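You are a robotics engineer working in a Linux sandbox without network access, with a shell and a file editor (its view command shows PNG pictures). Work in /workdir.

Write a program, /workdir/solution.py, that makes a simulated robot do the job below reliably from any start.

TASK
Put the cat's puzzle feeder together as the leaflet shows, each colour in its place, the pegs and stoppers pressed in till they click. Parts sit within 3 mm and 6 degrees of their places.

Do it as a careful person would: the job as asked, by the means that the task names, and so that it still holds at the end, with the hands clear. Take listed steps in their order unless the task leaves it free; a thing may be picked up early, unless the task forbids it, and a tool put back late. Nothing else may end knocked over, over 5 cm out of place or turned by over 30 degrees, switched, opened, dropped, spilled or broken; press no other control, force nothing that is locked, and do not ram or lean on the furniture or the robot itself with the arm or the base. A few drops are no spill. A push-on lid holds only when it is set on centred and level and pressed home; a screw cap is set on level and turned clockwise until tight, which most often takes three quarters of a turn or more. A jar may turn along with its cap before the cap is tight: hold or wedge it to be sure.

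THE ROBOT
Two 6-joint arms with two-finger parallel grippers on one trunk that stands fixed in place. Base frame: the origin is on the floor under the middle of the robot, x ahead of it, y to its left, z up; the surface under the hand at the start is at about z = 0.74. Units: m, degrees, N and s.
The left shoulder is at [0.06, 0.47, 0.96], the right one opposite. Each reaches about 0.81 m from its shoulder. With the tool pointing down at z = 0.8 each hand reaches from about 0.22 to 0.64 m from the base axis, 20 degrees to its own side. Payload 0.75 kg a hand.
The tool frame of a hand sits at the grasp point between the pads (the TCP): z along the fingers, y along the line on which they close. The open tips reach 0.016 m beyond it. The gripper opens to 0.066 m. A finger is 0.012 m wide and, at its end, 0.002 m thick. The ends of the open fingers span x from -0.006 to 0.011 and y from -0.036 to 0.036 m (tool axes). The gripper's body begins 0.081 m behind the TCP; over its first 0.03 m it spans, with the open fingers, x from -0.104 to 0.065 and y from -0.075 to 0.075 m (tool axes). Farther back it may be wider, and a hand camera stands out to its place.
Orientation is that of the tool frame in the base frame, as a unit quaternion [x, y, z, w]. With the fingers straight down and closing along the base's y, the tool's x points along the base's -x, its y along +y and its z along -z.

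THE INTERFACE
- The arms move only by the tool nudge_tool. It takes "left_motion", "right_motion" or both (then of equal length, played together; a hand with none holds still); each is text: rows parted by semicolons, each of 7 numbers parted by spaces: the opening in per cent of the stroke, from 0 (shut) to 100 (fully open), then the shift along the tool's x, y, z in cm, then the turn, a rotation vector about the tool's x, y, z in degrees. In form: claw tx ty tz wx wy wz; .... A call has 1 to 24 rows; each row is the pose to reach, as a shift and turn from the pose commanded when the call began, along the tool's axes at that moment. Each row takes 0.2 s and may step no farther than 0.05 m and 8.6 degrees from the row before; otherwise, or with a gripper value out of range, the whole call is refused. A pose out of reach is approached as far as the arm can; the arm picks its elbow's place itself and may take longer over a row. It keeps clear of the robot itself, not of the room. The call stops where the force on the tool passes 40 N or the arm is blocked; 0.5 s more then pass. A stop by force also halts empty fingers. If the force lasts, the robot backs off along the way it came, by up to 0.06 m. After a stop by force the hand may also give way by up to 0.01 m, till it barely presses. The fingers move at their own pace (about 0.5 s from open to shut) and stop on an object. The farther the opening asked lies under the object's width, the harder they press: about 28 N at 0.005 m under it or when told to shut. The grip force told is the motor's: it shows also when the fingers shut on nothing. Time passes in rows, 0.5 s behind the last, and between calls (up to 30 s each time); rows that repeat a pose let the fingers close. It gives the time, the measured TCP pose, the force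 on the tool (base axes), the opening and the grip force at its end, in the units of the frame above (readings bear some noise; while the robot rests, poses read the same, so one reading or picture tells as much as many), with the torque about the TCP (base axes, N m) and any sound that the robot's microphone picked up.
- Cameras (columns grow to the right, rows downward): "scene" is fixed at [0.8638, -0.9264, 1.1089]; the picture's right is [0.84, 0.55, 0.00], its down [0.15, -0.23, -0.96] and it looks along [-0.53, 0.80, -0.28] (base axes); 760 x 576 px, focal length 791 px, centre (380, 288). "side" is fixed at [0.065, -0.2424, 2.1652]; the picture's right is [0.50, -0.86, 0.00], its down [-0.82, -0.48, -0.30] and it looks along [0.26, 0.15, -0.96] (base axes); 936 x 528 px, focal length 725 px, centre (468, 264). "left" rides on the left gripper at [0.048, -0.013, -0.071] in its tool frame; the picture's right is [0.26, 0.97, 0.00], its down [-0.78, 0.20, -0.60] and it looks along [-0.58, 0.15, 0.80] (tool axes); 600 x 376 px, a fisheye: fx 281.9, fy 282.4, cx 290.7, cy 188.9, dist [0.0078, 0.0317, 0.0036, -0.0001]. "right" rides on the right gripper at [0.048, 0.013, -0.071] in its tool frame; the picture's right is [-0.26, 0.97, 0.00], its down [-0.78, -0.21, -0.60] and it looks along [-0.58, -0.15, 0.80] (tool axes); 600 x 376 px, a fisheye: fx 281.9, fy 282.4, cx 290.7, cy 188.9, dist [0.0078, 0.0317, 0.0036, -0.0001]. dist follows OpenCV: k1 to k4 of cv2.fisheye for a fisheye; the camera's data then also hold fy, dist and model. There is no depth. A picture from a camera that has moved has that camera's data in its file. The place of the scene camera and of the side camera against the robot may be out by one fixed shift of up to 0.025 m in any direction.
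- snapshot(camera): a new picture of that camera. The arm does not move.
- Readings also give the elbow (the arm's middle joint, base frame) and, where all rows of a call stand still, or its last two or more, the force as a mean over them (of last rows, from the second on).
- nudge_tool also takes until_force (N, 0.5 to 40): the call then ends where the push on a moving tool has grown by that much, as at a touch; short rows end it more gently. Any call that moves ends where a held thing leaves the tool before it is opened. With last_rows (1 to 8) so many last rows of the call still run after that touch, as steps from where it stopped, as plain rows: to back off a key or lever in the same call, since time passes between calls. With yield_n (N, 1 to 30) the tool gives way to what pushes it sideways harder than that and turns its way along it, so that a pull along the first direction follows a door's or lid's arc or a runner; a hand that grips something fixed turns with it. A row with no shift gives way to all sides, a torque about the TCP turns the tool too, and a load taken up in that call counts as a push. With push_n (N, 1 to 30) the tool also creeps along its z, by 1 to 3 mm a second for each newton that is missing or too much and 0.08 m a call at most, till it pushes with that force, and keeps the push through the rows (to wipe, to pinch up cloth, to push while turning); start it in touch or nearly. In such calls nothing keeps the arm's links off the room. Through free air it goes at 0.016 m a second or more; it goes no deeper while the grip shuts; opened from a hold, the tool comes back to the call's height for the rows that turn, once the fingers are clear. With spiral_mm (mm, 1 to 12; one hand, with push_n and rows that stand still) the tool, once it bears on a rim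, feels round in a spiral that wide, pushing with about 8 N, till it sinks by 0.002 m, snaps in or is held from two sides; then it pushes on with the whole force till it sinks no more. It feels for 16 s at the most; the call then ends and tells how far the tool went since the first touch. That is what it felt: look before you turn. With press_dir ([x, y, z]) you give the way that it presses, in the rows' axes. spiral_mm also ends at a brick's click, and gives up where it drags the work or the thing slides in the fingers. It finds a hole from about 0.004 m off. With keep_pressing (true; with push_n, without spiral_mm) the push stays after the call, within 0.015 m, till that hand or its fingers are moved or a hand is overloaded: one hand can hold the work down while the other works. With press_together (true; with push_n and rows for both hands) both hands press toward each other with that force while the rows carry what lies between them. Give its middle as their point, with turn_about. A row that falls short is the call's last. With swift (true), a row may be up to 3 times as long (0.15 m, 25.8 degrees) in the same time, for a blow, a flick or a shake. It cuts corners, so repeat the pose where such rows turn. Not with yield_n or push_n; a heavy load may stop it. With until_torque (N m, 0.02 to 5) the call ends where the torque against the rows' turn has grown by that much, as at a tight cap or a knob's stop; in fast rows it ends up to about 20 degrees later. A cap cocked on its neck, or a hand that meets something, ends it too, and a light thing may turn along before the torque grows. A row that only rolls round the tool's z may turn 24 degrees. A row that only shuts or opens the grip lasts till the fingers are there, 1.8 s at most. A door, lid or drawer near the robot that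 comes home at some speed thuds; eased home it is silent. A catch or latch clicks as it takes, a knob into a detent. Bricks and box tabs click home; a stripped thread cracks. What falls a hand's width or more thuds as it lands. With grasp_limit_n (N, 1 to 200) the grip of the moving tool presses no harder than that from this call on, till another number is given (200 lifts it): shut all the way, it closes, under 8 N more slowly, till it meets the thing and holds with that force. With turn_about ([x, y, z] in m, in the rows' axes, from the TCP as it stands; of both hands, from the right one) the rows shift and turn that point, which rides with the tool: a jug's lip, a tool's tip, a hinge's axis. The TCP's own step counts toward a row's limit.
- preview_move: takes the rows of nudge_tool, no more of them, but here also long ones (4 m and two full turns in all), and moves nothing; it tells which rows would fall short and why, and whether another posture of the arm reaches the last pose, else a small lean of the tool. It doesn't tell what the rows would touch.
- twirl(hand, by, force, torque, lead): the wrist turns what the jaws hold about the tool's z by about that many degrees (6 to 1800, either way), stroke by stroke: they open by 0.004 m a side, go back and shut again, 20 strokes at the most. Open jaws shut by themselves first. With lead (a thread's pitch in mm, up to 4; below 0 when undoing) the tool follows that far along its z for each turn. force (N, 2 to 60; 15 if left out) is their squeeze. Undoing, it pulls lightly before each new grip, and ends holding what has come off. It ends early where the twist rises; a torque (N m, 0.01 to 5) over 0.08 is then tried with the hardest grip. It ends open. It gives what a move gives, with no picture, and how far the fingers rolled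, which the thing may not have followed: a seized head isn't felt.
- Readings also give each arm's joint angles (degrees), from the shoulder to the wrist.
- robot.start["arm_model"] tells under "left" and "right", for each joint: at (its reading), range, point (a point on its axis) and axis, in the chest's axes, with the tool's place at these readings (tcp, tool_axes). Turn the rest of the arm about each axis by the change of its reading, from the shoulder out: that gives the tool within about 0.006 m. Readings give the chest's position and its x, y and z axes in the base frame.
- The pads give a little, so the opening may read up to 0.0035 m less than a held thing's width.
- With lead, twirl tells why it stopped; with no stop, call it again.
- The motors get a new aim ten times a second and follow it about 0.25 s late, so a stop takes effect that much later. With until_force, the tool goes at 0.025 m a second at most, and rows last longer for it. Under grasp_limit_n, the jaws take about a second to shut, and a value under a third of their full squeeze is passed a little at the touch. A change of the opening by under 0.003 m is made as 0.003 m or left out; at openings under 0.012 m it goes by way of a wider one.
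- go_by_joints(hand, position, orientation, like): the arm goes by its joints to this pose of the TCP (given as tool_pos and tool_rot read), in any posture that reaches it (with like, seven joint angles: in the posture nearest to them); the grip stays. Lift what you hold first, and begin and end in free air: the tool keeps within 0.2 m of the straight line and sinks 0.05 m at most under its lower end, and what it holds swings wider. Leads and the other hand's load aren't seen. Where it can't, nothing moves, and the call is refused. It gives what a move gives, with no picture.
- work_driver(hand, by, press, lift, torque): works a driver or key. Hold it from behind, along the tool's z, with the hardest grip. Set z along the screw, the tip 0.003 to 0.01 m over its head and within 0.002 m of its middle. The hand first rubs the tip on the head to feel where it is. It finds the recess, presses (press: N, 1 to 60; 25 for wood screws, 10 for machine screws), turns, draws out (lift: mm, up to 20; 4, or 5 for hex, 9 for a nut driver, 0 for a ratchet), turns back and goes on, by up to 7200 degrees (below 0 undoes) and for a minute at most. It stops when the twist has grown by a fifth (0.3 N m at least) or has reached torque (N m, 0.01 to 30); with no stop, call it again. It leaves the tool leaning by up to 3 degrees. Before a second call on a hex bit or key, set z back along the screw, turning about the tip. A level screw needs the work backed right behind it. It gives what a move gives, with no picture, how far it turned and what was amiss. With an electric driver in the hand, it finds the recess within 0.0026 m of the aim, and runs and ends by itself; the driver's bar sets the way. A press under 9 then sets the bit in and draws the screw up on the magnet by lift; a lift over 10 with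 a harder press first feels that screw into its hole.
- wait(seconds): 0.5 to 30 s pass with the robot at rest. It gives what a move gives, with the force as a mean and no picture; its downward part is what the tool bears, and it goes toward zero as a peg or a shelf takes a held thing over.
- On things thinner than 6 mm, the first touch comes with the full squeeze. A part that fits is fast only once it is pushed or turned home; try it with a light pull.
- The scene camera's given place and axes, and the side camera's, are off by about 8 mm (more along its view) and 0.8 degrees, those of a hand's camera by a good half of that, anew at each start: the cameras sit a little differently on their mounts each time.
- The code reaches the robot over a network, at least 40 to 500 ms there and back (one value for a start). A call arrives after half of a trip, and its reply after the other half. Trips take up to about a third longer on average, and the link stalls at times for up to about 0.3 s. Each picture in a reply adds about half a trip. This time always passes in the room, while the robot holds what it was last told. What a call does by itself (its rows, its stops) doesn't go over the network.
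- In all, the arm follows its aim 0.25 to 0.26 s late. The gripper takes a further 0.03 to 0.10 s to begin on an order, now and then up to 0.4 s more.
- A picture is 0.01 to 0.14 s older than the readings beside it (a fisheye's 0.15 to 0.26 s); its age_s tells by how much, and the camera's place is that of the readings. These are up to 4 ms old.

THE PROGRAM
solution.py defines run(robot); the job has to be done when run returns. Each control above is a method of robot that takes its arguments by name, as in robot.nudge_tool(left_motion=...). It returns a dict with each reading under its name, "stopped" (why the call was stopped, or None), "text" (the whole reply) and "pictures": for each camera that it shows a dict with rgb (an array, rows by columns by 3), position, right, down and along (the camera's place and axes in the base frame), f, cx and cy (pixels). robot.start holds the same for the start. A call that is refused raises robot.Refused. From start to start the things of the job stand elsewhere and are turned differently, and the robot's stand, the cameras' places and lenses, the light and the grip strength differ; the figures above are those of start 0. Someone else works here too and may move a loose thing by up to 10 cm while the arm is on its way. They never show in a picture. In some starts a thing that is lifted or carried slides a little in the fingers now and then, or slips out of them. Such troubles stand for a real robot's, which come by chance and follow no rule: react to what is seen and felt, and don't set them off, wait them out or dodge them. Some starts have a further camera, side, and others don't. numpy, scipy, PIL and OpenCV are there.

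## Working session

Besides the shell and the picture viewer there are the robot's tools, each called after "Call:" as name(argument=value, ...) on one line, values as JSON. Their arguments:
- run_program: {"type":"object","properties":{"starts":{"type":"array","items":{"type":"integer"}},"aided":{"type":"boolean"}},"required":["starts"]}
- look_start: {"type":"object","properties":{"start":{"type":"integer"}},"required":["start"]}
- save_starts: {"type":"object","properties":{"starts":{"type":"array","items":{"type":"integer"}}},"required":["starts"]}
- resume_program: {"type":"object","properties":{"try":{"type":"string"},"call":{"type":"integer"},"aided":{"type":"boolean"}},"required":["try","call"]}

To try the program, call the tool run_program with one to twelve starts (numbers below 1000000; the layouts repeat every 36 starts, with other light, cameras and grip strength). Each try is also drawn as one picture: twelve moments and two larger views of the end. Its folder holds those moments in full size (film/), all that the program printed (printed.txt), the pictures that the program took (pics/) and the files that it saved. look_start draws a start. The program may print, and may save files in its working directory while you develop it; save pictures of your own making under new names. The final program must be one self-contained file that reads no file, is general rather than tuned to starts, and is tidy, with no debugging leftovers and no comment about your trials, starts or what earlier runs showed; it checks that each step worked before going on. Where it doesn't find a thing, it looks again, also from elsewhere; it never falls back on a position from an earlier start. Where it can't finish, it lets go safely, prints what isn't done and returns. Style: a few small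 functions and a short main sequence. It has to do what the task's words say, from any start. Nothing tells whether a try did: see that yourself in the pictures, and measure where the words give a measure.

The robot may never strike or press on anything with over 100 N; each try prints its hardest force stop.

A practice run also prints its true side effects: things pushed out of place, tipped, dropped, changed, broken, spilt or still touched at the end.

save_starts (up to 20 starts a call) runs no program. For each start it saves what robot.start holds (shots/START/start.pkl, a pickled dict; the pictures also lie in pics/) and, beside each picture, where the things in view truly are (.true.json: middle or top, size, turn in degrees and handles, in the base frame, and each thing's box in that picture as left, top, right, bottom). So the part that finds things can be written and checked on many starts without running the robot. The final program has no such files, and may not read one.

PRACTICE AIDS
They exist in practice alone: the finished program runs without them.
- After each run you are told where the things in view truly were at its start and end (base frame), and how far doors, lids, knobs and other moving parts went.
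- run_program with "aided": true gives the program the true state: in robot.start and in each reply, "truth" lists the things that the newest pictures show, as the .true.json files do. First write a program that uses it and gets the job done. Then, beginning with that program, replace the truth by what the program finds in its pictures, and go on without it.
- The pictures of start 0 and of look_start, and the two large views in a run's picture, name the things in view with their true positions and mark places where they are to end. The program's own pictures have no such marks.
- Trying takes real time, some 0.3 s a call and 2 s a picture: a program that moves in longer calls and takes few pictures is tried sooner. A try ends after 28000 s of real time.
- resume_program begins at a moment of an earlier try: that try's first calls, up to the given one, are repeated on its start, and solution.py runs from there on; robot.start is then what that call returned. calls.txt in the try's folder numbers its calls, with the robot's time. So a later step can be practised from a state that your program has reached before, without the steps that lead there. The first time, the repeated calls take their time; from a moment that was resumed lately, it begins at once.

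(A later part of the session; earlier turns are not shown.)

View /workdir/pics/a.png

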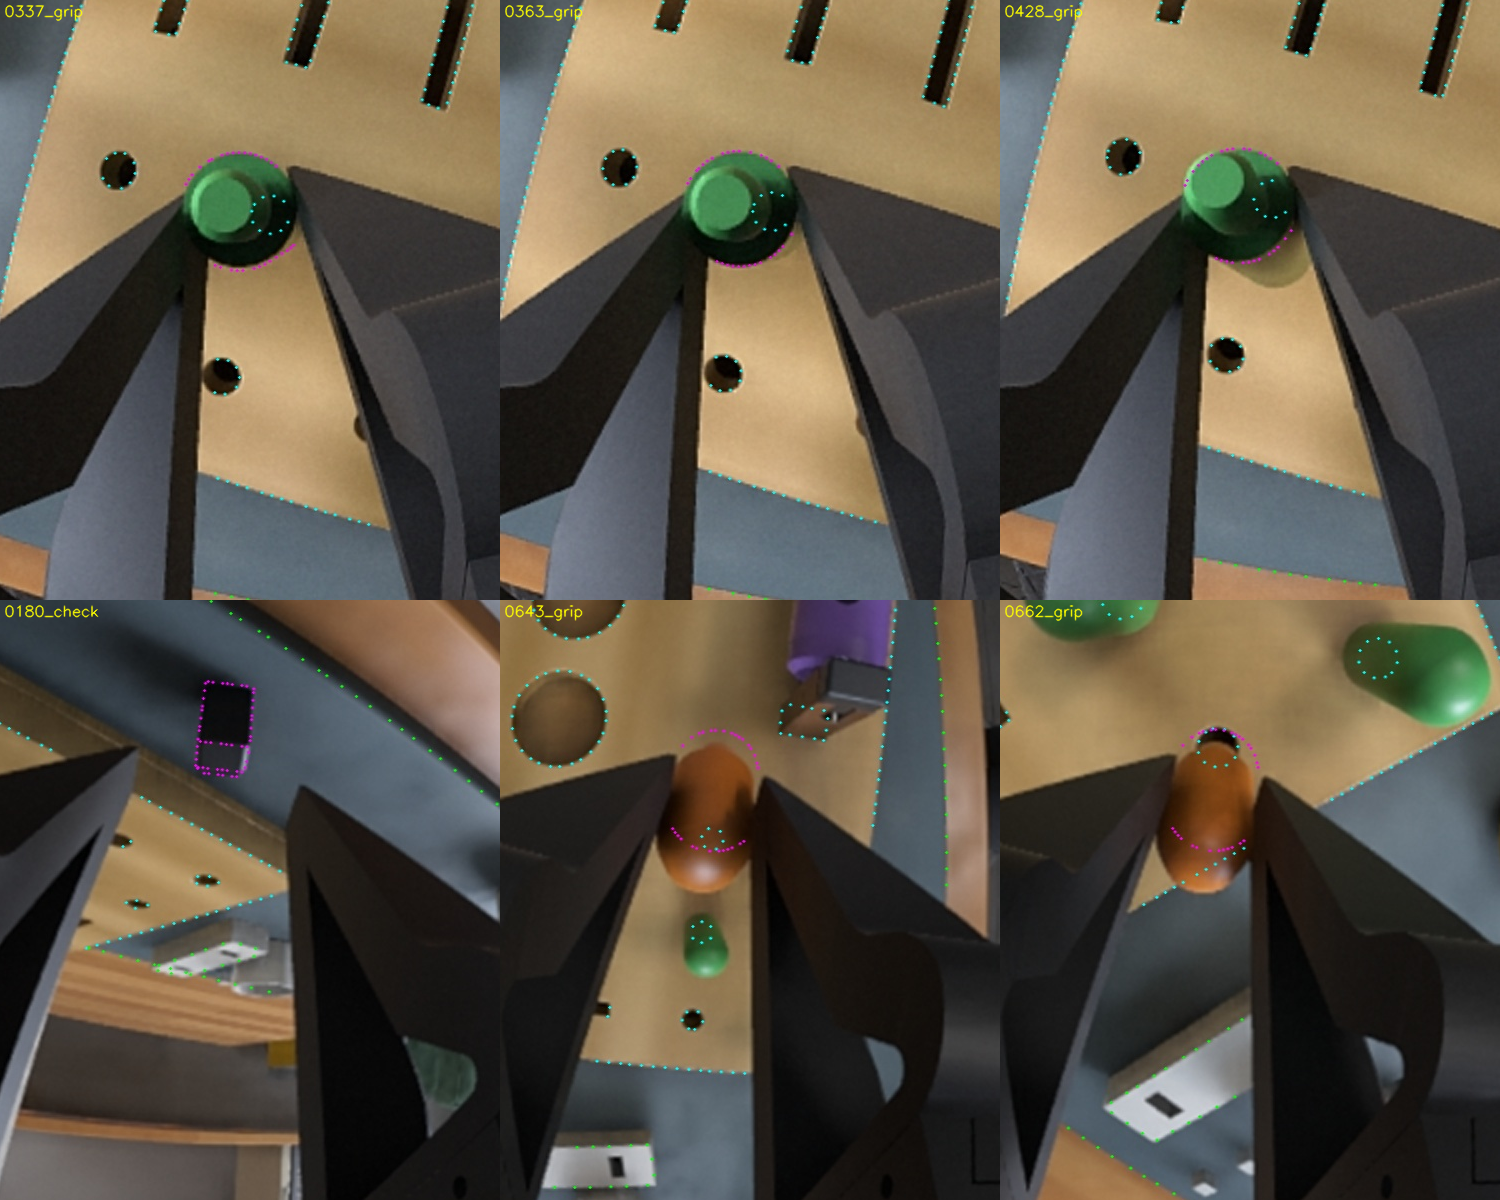

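```bash
cd /workdir; wc -l src/*.py; cat src/p1_geometry.py src/p2_models.py
```

```text
  177 src/p1_geometry.py
  102 src/p2_models.py
  198 src/p3_vision.py
  236 src/p4_arm.py
  182 src/p5_plan.py
  275 src/p6_cell.py
  156 src/p7_route.py
  433 src/p8_work.py
 1759 total
"""Puts the cat's puzzle feeder together.

The hand cameras match outlines of the base, the mat and the parts against each picture. That gives
the places of the parts and keeps a calibration of both arms up to date. A planner picks grasps that
clear the scene, with a put-down or a hand-over where one grasp can't do. Poses are 4 x 4 matrices in
the mat's frame (z = 0 on its top) unless a name says otherwise.
"""
import re
from collections import namedtuple
from contextlib import suppress
from dataclasses import dataclass, field, replace
from itertools import product

import cv2
import numpy as np
from scipy.linalg import block_diag
from scipy.spatial import ConvexHull, KDTree
from scipy.spatial.transform import Rotation

cv2.setNumThreads(1)
RNG = np.random.default_rng(0)
DEG = np.pi / 180
X, Y, Z = np.eye(3)


class Trouble(Exception):
    """A step did not work out."""


# ---------------------------------------------------------------- geometry

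def pose(turn=np.eye(3), place=(0, 0, 0)):
    turn, place = np.asarray(turn), np.asarray(place)
    out = np.zeros(np.broadcast_shapes(turn.shape[:-2], place.shape[:-1]) + (4, 4))
    out[..., :3, :3], out[..., :3, 3], out[..., 3, 3] = turn, place, 1
    return out


def shift(place):
    return pose(place=place)


def spin(axis, angle):
    """The turn about the x, y or z axis (0, 1, 2)."""
    out, i, j = shift(np.zeros(np.shape(angle) + (3,))), (axis + 1) % 3, (axis + 2) % 3
    out[..., i, i] = out[..., j, j] = np.cos(angle)
    out[..., j, i], out[..., i, j] = np.sin(angle), -np.sin(angle)
    return out


def flat_pose(x, y, yaw, z=0.0):
    return shift(np.stack(np.broadcast_arrays(x, y, z), -1)) @ spin(2, yaw)


def planar(T):
    return T[0, 3], T[1, 3], np.arctan2(T[1, 0], T[0, 0])


def inv(T):
    back = np.swapaxes(T[..., :3, :3], -1, -2)
    return pose(back, -(back @ T[..., :3, 3:])[..., 0])


def twist(x):
    x = np.array(x, float)
    return pose(Rotation.from_rotvec(x[..., 3:]).as_matrix(), x[..., :3])


def untwist(T):
    return np.concatenate([T[..., :3, 3], Rotation.from_matrix(T[..., :3, :3]).as_rotvec()], -1)


def carry(T, points):
    return points @ np.swapaxes(T[..., :3, :3], -1, -2) + T[..., None, :3, 3]


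def norm(v):
    return np.linalg.norm(v, axis=-1)


def unit(v):
    return v / np.maximum(norm(v), 1e-12)[..., None]


def grid(*axes):
    return np.stack(np.meshgrid(*axes, indexing="ij"), -1).reshape(-1, len(axes))


def ring(x, y, z, radius, n=32):
    angle = np.arange(n) * 2 * np.pi / n
    return np.c_[x + radius * np.cos(angle), y + radius * np.sin(angle), np.full(n, z)]


def rect(x, y, z, width, depth):
    return np.array([[x + i * width / 2, y + j * depth / 2, z] for i, j in ((-1, -1), (1, -1), (1, 1), (-1, 1))])


def block(x, y, width, depth, low, high):
    return np.vstack([rect(x, y, low, width, depth), rect(x, y, high, width, depth)])


def lathe(*profile):
    return np.vstack([ring(0, 0, z, radius * 1.003) for radius, z in profile])


def faces(points):
    return np.unique(ConvexHull(points).equations.round(6), axis=0)


def outside(planes, points):
    """How far each point lies outside each convex body: (bodies, points)."""
    return (planes[..., :3] @ points.T + planes[..., 3:]).max(-2)


def hidden(eye, points, planes, grow=0.0):
    """Which points lie behind any of the convex bodies, seen from the eye."""
    near = planes[..., :3] @ eye[:, None] + planes[..., 3:] - grow
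    far = planes[..., :3] @ points.T + planes[..., 3:] - grow
    cross = near / (near - far + 1e-12)
    enter, leave = np.where(near >= far, cross, 0).max(-2), np.where(near < far, cross, 1).min(-2)
    return (np.maximum(enter, 0) < np.minimum(leave, 1)).any(0)


def creases(points):
    """The edges of a convex body: both ends and the normals of both faces."""
    hull = ConvexHull(points)
    normal = hull.equations[:, :3]
    return [(points[corner[k - 1]], points[corner[k - 2]], normal[i], normal[j])
            for i, corner in enumerate(hull.simplices) for k, j in enumerate(hull.neighbors[i])
            if i < j and normal[i] @ normal[j] < 0.99999]


class Shape:
    """A body made of convex pieces, with sampled edges. Marks are loops drawn on faces that look up."""
    SIDES = np.vstack([ring(0, 0, 0, 1, 12), Z, -Z])

    def __init__(self, *pieces, marks=(), edged=True, step=0.0015):
        self.corners = np.vstack(pieces)
        self.middle = (self.corners.min(0) + self.corners.max(0)) / 2
        self.radius = norm(self.corners - self.middle).max()
        self.hulls = np.array([np.c_[self.SIDES, -(piece @ self.SIDES.T).max(0)] for piece in pieces])
        self.pieces = [faces(piece)[None] for piece in pieces if edged]
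        edges = [edge for piece in pieces if edged for edge in creases(piece)]
        edges += [(a, b, Z, Z) for loop in marks for a, b in zip(loop, np.roll(loop, -1, 0))]
        a, b, left, right = map(np.array, zip(*edges))
        count = np.ceil(norm(b - a) / step).astype(int)
        i = np.repeat(np.arange(len(a)), count)
        along = (np.concatenate([np.arange(n) for n in count]) + 0.5) / count[i]
        points = a[i] + along[:, None] * (b - a)[i]
        mark = (left == right).all(1)[i]
        keep = np.ones(len(i), bool)
        for piece, sign in product(self.pieces, (1, -1)):
            keep &= mark | (outside(piece, points + sign * 1e-4 * unit(left - right)[i])[0] > -1e-6)
        i = i[keep]
        self.points, self.along, self.left, self.right = points[keep], unit(b - a)[i], left[i], right[i]
        self.length = (norm(b - a) / count)[i]
        self.mark, picks = mark[keep], [0]
        for _ in range(39):
            picks.append(norm(self.points[:, None] - self.points[picks]).min(1).argmax())
        self.samples = self.points[picks]
        self.sharp = self.mark | ((self.left * self.right).sum(1) < 0.6)

    def outline(self, eye, gap):
        """Edge points seen from the eye, about gap radians apart: places, directions and how plain they should be."""
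        sight = eye - self.points
        left, right = (sight * self.left).sum(1) > 0, (sight * self.right).sum(1) > 0
        i = np.flatnonzero((left != right) | (left & self.sharp))
        run = np.cumsum(self.length[i] * norm(np.cross(sight[i], self.along[i])) / norm(sight[i]) ** 2)
        i = i[np.diff(run // gap, prepend=-1) > 0]
        for piece in self.pieces:
            i = i[~hidden(eye, self.points[i], piece, -2e-4)]
        return self.points[i], self.along[i], np.where((left != right) | self.mark, 1, 0.3)[i]

    def bounds(self, T):
        return self.hulls @ inv(T)


# ---------------------------------------------------------------- the kit

TABLE, DECK, MAT_HEIGHT = -0.012, 0.022, 0.752
POST_HOLES = [(-0.135, 0.06), (-0.015, 0.06)]
TALL_HOLES = [(0.045, 0.07), (0.133, 0.07), (0.089, 0.024)]
SHORT_HOLES = [(0.089, 0.07), (0.045, 0.024), (0.133, 0.024)]
FENCE_SLOTS = [(0.056, -0.052), (0.094, -0.052), (0.132, -0.052)]
RECESSES = [(-0.125, -0.054), (-0.064, -0.054), (-0.003, -0.054)]
PEG_RACK = [(u, v) for u in (0.245, 0.3, 0.355) for v in (0.032, 0.088)]
STANDS = [(0.3, 0.06, 0.17, 0.1, 0.014), (0.29, -0.085, 0.13, 0.084, 0.012), (-0.335, 0.025, 0.1, 0.036, 0.016),
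          (-0.218, 0.05, 0.028, 0.096, 0.015)]

BASE = Shape(block(0, 0, 0.32, 0.2, 0, DECK), edged=False, marks=[
    rect(0, 0, DECK, 0.32, 0.2), *[rect(*at, DECK, 0.0144, 0.0223) for at in POST_HOLES],
    *[ring(*at, DECK, 0.0051, 16) for at in TALL_HOLES + SHORT_HOLES],
    *[rect(*at, DECK, 0.0067, 0.0707) for at in FENCE_SLOTS], *[ring(*at, DECK, 0.0227) for at in RECESSES]])
MAT = Shape(
    block(0, -0.0158, 0.84, 0.31, TABLE, 0), *[block(*stand[:4], 0, stand[4]) for stand in STANDS],
    *[block(u, v, 0.009, 0.009, 0, 0.008) for u in (-0.34, -0.28) for v in (0.087, 0.115)], edged=False, step=0.003,
    marks=[rect(0, -0.0158, 0, 0.8376, 0.3075), *[rect(u, v, h, w, d) for u, v, w, d, h in STANDS],
           *[ring(*at, 0.014, 0.0055, 16) for at in PEG_RACK]])
LEAFLET = Shape(block(0, 0.1485, 0.42, 0.297, -0.15, 0), edged=False, step=0.006, marks=[rect(0, 0.1485, 0, 0.42, 0.297)])
LEAN = shift((TABLE + 0.005) * Z) @ spin(0, 60 * DEG)


def peg(height):
    head = [(0.009 * np.cos(a), height - 0.009 + 0.009 * np.sin(a)) for a in np.radians([0, 22, 45, 67, 85])]
    return Shape(lathe((0.009, 0), *head), lathe((0.0049, 0.001), (0.0049, -0.011), (0.003, -0.013)))


def fence():
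    y = np.array([-0.035, -0.031, -0.0215, -0.0135, -0.004, 0.004, 0.0135, 0.0215, 0.031, 0.035])
    top = 0.0368 + 0.0036 * np.cos(y * 2 * np.pi / 0.035)
    return Shape(*[np.array([(x, y[k], z) for x in (-0.003, 0.003) for k in piece for z in (0, top[k])])
                   for piece in ((0, 1, 2), (2, 3), (3, 4, 5, 6), (6, 7), (7, 8, 9))])


POST = Shape(block(0, 0, 0.0138, 0.0218, 0, 0.0615), *[block(0, y, 0.0138, 0.0073, 0.0615, 0.085) for y in (-0.00725, 0.00725)])
DRUM = Shape(lathe((0.0162, -0.05), (0.019, -0.0472), (0.019, 0.0472), (0.0162, 0.05)), lathe((0.002, -0.069), (0.002, 0.069)))
STOPPER = Shape(block(0, 0, 0.0136, 0.0214, 0, 0.012), block(0, 0, 0.0128, 0.0063, -0.014, 0.001))
TALL, SHORT, FENCE = peg(0.052), peg(0.03), fence()
WELL = Shape(lathe((0.022, 0), (0.022, 0.03)), marks=[ring(0, 0, 0.03, 0.0192)])
COVER = Shape(lathe((0.024, 0.007), (0.024, 0.0105)), lathe((0.0077, 0.01), (0.0077, 0.026), (0.005, 0.029)),
              lathe((0.018, 0), (0.018, 0.008)))


# ---------------------------------------------------------------- the arms

TIP = np.array([0.0035, 0, 0.0155])
STROKE, SIGHT = 0.066, np.array([-0.48, 0, 0.88])
LIMITS = np.radians([[-170, -98, 16, -168, 12, -168], [170, 69.5, 170, 168, 119, 168]])
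MOUNTS = {1: pose(Rotation.from_quat([0.24892, 0.19166, -0.57908, -0.75231]).as_matrix(), [0.048, -0.013, -0.071]),
          -1: pose(Rotation.from_quat([0.19166, 0.24892, -0.75231, -0.57908]).as_matrix(), [0.048, 0.013, -0.071])}
UPPER_ARM, FOREARM, HAND = np.array([0.06, 0, 0.3]), 0.3, 0.1997
FINGER = [np.array([(-0.0013, 0, 0.0155), (0.0084, 0, 0.0155), (-0.0013, 0.0023, 0.0155), (0.0084, 0.0023, 0.0155),
                    (-0.027, 0.007, -0.056), (-0.027, 0.02, -0.056), (0.0195, 0.0055, -0.04), (0.0205, 0.0285, -0.044),
                    (0, 0.03, -0.06)]),
          np.vstack([ring(0.0205, -0.054, y, 0.0095, 12)[:, [0, 2, 1]] for y in (0.006, 0.029)]),
          block(-0.0025, 0.018, 0.049, 0.024, -0.085, -0.06)]
FINGER_FACETS = [np.linspace(corners, np.roll(corners, -1, 0), 12, axis=1).reshape(-1, 3)
                 for piece in FINGER for corners in piece[ConvexHull(piece).simplices]]
FINGER_EDGES = [((-0.0013, 0, 0.0155), (0.0084, 0, 0.0155), 4), ((-0.0013, 0, 0.0155), (-0.025, 0.0065, -0.05), 30),
                ((0.0084, 0.0023, 0.0155), (0.0165, 0.02, -0.025), 22)]


class OpenFingers:
    """The edges of the open fingers that the hand's own camera sees."""

    @staticmethod
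    def outline(*_):
        points = np.vstack([np.linspace(a, b, n + 2)[1:-1] for a, b, n in FINGER_EDGES]) + 0.03295 * Y
        along = np.vstack([np.tile(unit(np.subtract(b, a)), (n, 1)) for a, b, n in FINGER_EDGES])
        points, along = (np.vstack([a, a * [1, -1, 1]]) for a in (points, along))
        return points, along, np.ones(len(points))


def links(side, q):
    """The elbow's and the tool's pose in the robot's frame; side is 1 for the left arm, -1 for the right."""
    q = np.moveaxis(q, -1, 0)
    elbow = shift([0.06, 0.47 * side, 0.96]) @ spin(2, -side * q[0]) @ spin(1, q[1]) @ shift(UPPER_ARM) @ spin(1, q[2])
    wrist = elbow @ shift(FOREARM * Z) @ spin(2, -side * q[3]) @ spin(1, q[4]) @ spin(2, -side * q[5])
    return elbow, wrist @ shift(HAND * Z)


def solve_arm(side, tool):
    """The joint angles for tool poses in the robot's frame; out of reach the elbow comes out straight."""
    wrist = tool[..., :3, 3] - HAND * tool[..., :3, 2] - [0.06, 0.47 * side, 0.96]
    upper, kink = norm(UPPER_ARM), np.arctan2(UPPER_ARM[0], UPPER_ARM[2])
    bend = np.arccos(np.clip((norm(wrist) ** 2 - upper ** 2 - FOREARM ** 2) / (2 * upper * FOREARM), -1, 1))
    waist = np.arctan2(wrist[..., 1], wrist[..., 0])
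    shoulder = (np.arctan2(norm(wrist[..., :2]), wrist[..., 2]) - kink
                - np.arctan2(FOREARM * np.sin(bend), upper + FOREARM * np.cos(bend)))
    rest = spin(1, -shoulder - bend - kink) @ spin(2, -waist) @ tool
    return np.stack([-side * waist, shoulder, bend + kink, -side * np.arctan2(rest[..., 1, 2], rest[..., 0, 2]),
                     np.arccos(np.clip(rest[..., 2, 2], -1, 1)), -side * np.arctan2(rest[..., 2, 1], -rest[..., 2, 0])], -1)


def aim(place, heading, lean=0, roll=0):
    """A tool pose that points down and leans toward the heading (degrees), where its camera looks unless rolled."""
    return shift(place) @ spin(2, heading * DEG) @ spin(1, np.pi - lean * DEG) @ spin(2, roll * DEG)
```

```bash
cd /workdir; cat src/p3_vision.py
```

```text
# ---------------------------------------------------------------- pictures

Paint = namedtuple("Paint", "hue dull vivid dark bright shade soft wide", defaults=(1, 0, 300, 9, 0.02, 0.03))


class View:
    """One picture of a hand camera, with the arm's readings and the camera's pose."""

    def __init__(self, picture, arm, fingers=True):
        self.picture, self.rgb, self.arm, self.maps = picture, picture["rgb"], arm, {}
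        self.focal, self.centre = np.array([picture["f"], picture["fy"]]), np.array([picture["cx"], picture["cy"]])
        self.lens = np.r_[picture["dist"][::-1], 1]
        self.q, self.pose = arm.q, arm.tool() @ arm.mount
        self.tones = (cv2.GaussianBlur(np.sqrt(self.rgb + np.float32(8)), (0, 0), 0.7) * 320).astype(np.int16)
        self.clear = cv2.circle(np.zeros(self.rgb.shape[:2], np.uint8), self.centre.astype(int), 307, 1, -1)
        for side, corners in product((1, -1) if fingers else (), FINGER_FACETS):
            self.blot(self.clear, carry(inv(arm.mount), (corners + arm.width / 2 * Y) * [1, side, 1]))
        self.clear = cv2.erode(self.clear, np.ones((7, 7)), borderValue=0)

    def project(self, points):
        """Pixels of points given in the camera's frame."""
        off = np.sqrt(points[..., 0] ** 2 + points[..., 1] ** 2) + 1e-9
        angle = np.minimum(np.arctan2(off, points[..., 2]), 2)
        return points[..., :2] * (angle * np.polyval(self.lens, angle * angle) / off)[..., None] * self.focal + self.centre

    def blot(self, mask, rim):
        cv2.fillPoly(mask, [self.project(rim).round().astype(np.int32)], 0)

    def sees(self, points, blockers=None):
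        """Which points (camera's frame) are in the picture and behind neither the fingers nor the blockers."""
        free = self.sample(self.clear, self.project(points)[None])[0] > 0 if len(points) else np.zeros(0, bool)
        if blockers is not None and len(blockers):
            free[free] = ~hidden(np.zeros(3), points[free], blockers, 0.0007)
        return free

    def outline(self, shape, T, gap, blockers=None):
        """The part of the shape's outline that shows when the shape stands at T in the camera's frame."""
        outline = shape.outline(inv(T)[:3, 3], gap)
        seen = self.sees(carry(T, outline[0]), blockers)
        return [a[seen] for a in outline]

    @staticmethod
    def sample(image, pixels):
        pixels = pixels.astype(np.float32)
        return cv2.remap(image, pixels[..., 0], pixels[..., 1], cv2.INTER_LINEAR).astype(np.float32)

    def likeness(self, paint):
        """How much each pixel looks like a paint, 0 to 255: by hue, saturation, brightness and brightness against what is round it."""
        if paint not in self.maps:
            hue, dull, vivid, dark, bright, shade, soft, wide = paint
            r, g, b = cv2.split(cv2.GaussianBlur(self.rgb * self.arm.gains.astype(np.float32), (0, 0), 0.8))
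            light = r + g + b
            tint = (r - g + 0.577j * (r + g - 2 * b)) / (light + 30) * np.complex64(np.exp(-1j * hue * DEG))
            stray = abs(tint.imag) / (wide + 0.13 * abs(tint.real))
            margins = (np.minimum(tint.real - dull, vivid - tint.real) / (soft + 0.15 * dull), (1 - stray) * 3,
                       np.minimum(light - 3 * dark, 3 * bright - light) / 30, (shade - light / (cv2.blur(light, (61, 61)) + 1)) / 0.06)
            self.maps[paint] = (255 * np.prod([0.5 + 0.5 * np.tanh(m) for m in margins], 0)).astype(np.uint8)
        return self.maps[paint]

    def edge_map(self, blur):
        """Blurred edge strength as a vector at twice the edge's angle, so that crossing edges count against."""
        if blur not in self.maps:
            du, dv = (cv2.Sobel(self.tones, cv2.CV_32F, *order) / 64 for order in ((1, 0), (0, 1)))
            uu, uv, vv = (cv2.transform(a, np.ones((1, 3))) for a in (du * du, du * dv, dv * dv))
            strength = np.dstack([vv - uu, -2 * uv]) / (np.sqrt(uu + vv)[..., None] + 15) ** 2
            self.maps[blur] = (cv2.GaussianBlur(strength * self.clear[..., None], (0, 0), blur) * (1 + blur) * 500).astype(np.int16)
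        return self.maps[blur]

    def match(self, outline, poses, blur):
        """How well the outline lies on edges at each pose (camera's frame), summed over its points."""
        points, along, plain = outline
        if not len(points):
            return np.zeros(len(poses))
        if len(poses) > 2000:
            return np.concatenate([self.match(outline, some, blur) for some in np.array_split(poses, len(poses) // 1000)])
        pixels = self.project(carry(poses, points))
        u, v = np.moveaxis(self.project(carry(poses, points + 1e-4 * along)) - pixels, -1, 0)
        edge = self.sample(self.edge_map(blur), pixels)
        return ((edge[..., 0] * (u * u - v * v) + edge[..., 1] * 2 * u * v) / (u * u + v * v + 1e-12)) @ plain / 1000

    def nearest_edges(self, pixels, across, reach):
        """The offset to the best edge across each pixel, and a weight for it."""
        steps = np.arange(-reach - 1, reach + 1.01, 0.5)
        line = pixels[:, None] + steps[:, None] * across[:, None]
        tones = sum(self.sample(self.tones, line + k * across[:, None, ::-1] * [1, -1]) for k in (-1.2, 0, 1.2)) / 48
        slope = norm(tones[:, 2:] - tones[:, :-2])
        before, here, after = slope[:, :-2], slope[:, 1:-1], slope[:, 2:]
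        weight = ((here >= after) & (here > before)) * (here / (here + 12)) ** 2
        best = np.arange(len(pixels)), np.argmax(weight * np.exp(-(steps[2:-2] / reach) ** 2), 1)
        fine = 0.25 * (after - before)[best] / np.maximum((2 * here - before - after)[best], 1e-6)
        return steps[2:-2][best[1]] + np.clip(fine, -0.5, 0.5), weight[best]


@dataclass
class Fit:
    x: np.ndarray
    spread: np.ndarray
    hits: np.ndarray
    counts: np.ndarray

    @property
    def share(self):
        return self.hits.sum() / (self.counts.sum() + 5)


def climb(frames, targets, spread, blurs, tries=400):
    """A random search for the offsets, on less and less blurred edges."""
    best, root = np.zeros((1, len(spread))), np.linalg.cholesky(spread)
    for k, blur in enumerate(blurs):
        x = best[RNG.integers(len(best), size=tries)] + 0.65 ** k * RNG.normal(size=(tries, len(root))) @ root.T
        x[:len(best)] = best
        poses = frames(x)
        score = sum(view.match(view.outline(shape, poses[0, i], 0.03, blockers), poses[:, i], blur)
                    for i, (view, shape, blockers) in enumerate(targets))
        best = x[np.argsort(-score)[:6]]
    return best[0]


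def fit(frames, targets, spread, blurs=(), reaches=(5, 3, 2, 2), gap=0.012, trust=1.0):
    """Finds the offsets x that lay outlines on picture edges, given their prior covariance and the trust in an edge point.

    targets lists (view, shape, blockers); frames maps rows of x to each target's pose in its camera's frame.
    """
    x, prior = climb(frames, targets, spread, blurs), np.linalg.inv(spread) / trust
    for reach in reaches:
        poses = frames(x + 1e-6 * np.eye(len(x) + 1, len(x), -1))
        rows = [np.zeros((0, len(x) + 4))]
        for i, (view, shape, blockers) in enumerate(targets):
            points, along, plain = view.outline(shape, poses[0, i], gap, blockers)
            if len(points):
                pixels = view.project(carry(poses[:, i], points))
                across = unit(view.project(carry(poses[0, i], points + 1e-4 * along)) - pixels[0])[:, ::-1] * [1, -1]
                slopes = ((pixels[1:] - pixels[0]) * across).sum(-1).T / 1e-6
                rows.append(np.c_[(slopes, *view.nearest_edges(pixels[0], across, reach), plain, np.full(len(points), i))])
        rows, step = np.vstack(rows), 0 * x
        slopes, (offset, weight, plain, which) = rows[:, :-4], rows[:, -4:].T
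        for _ in range(4):
            weighted = slopes.T * 2 * weight * plain / (1 + ((offset - slopes @ step) * 4 / reach) ** 2)
            information = weighted @ slopes + prior
            step = np.linalg.solve(information, weighted @ offset - prior @ x)
        x = x + step
    hit = (abs(offset - slopes @ step) < 1) & (weight > 0.12)
    return Fit(x, np.linalg.inv(information), *(np.bincount(which.astype(int), w, len(targets)) for w in (hit * plain, plain)))


def fit_pose(shape, T, views, sigma, about=None, blockers=lambda view: None, **options):
    """Refines the pose of a shape in several views; sigma is the prior spread of a twist in the frame about."""
    about, cameras = T if about is None else about, np.array([inv(view.pose) for view in views])
    found = fit(lambda x: cameras @ (about @ twist(x) @ inv(about) @ T)[:, None],
                [(view, shape, blockers(view)) for view in views], np.diag(np.square(sigma)), **options)
    return about @ twist(found.x) @ inv(about) @ T, found


def painted(paint, points, views, masks):
    """How well the points (rows, columns, 3) show the paint, as a mean over the views that see them."""
    total, weight = 0, 4
    for view, mask in zip(views, masks):
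        local = carry(inv(view.pose).astype(np.float32), points.astype(np.float32))
        pixels = view.project(local)
        seen = view.sample(mask, pixels) / (norm(local) ** 2 + 0.02)
        total, weight = total + seen * view.sample(view.likeness(paint), pixels) / 255, weight + seen
    return total / weight


def spill(paint, shape, T, views, masks):
    """How much paint shows just round the shape's silhouette, as a share of that silhouette."""
    square, shares = grid(*[np.linspace(-1.5, 1.5, 21)] * 2) * shape.radius, []
    for view, mask in zip(views, masks):
        eye, points = view.pose[:3, 3], carry(T, shape.middle[None]) + square @ view.pose[:3, :2].T
        covered = hidden(eye, 2 * points - eye, shape.bounds(T), 0.0008)
        shares.append(painted(paint, points[None], [view], [mask])[0] @ ~covered / (covered.sum() + 1))
    return np.mean(shares)


def sweep(shape, poses, views, sigma, blurs, keep=6):
    """Tries a shape that shows from above at many poses, and refines the best few that differ."""
    score, found = 0, []
    for camera, view in ((inv(view.pose), view) for view in views):
        score += view.match(shape.outline(inv(camera @ poses[len(poses) // 2])[:3, 3], 0.06), camera @ poses, blurs[0])
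    poses = poses[np.argsort(-score)[:2000]]
    while len(found) < keep and len(poses):
        found.append(fit_pose(shape, poses[0], views, sigma, blurs=blurs, reaches=(6, 4, 3, 2)))
        poses = poses[norm(carry(poses, shape.corners) - carry(poses[0], shape.corners)).max(1) > 0.03]
    return max(found, key=lambda one: one[1].hits.sum() * one[1].share)


def find_mount(pictures, arm):
    """Where the camera sits on the hand, from the open fingers in its pictures, and how well they match."""
    views = [View(picture, arm, False) for picture in pictures]
    for view in views:
        view.pose = np.eye(4)
    guesses = shift(grid(*[0.002 * np.arange(-n, n + 1) for n in (9, 9, 15)])) @ inv(MOUNTS[arm.side])
    score = sum(view.match(OpenFingers.outline(), guesses, 4) for view in views)
    T, found = max((fit_pose(OpenFingers, T, views, np.array([4, 4, 5, 4, 4, 4]) * 1e-3, blurs=(4, 2.5, 2.5, 1.5, 1), reaches=(6, 4, 3, 2))
                    for T in guesses[np.argsort(-score)[:4]]), key=lambda one: one[1].share)
    return inv(T), found.share
```

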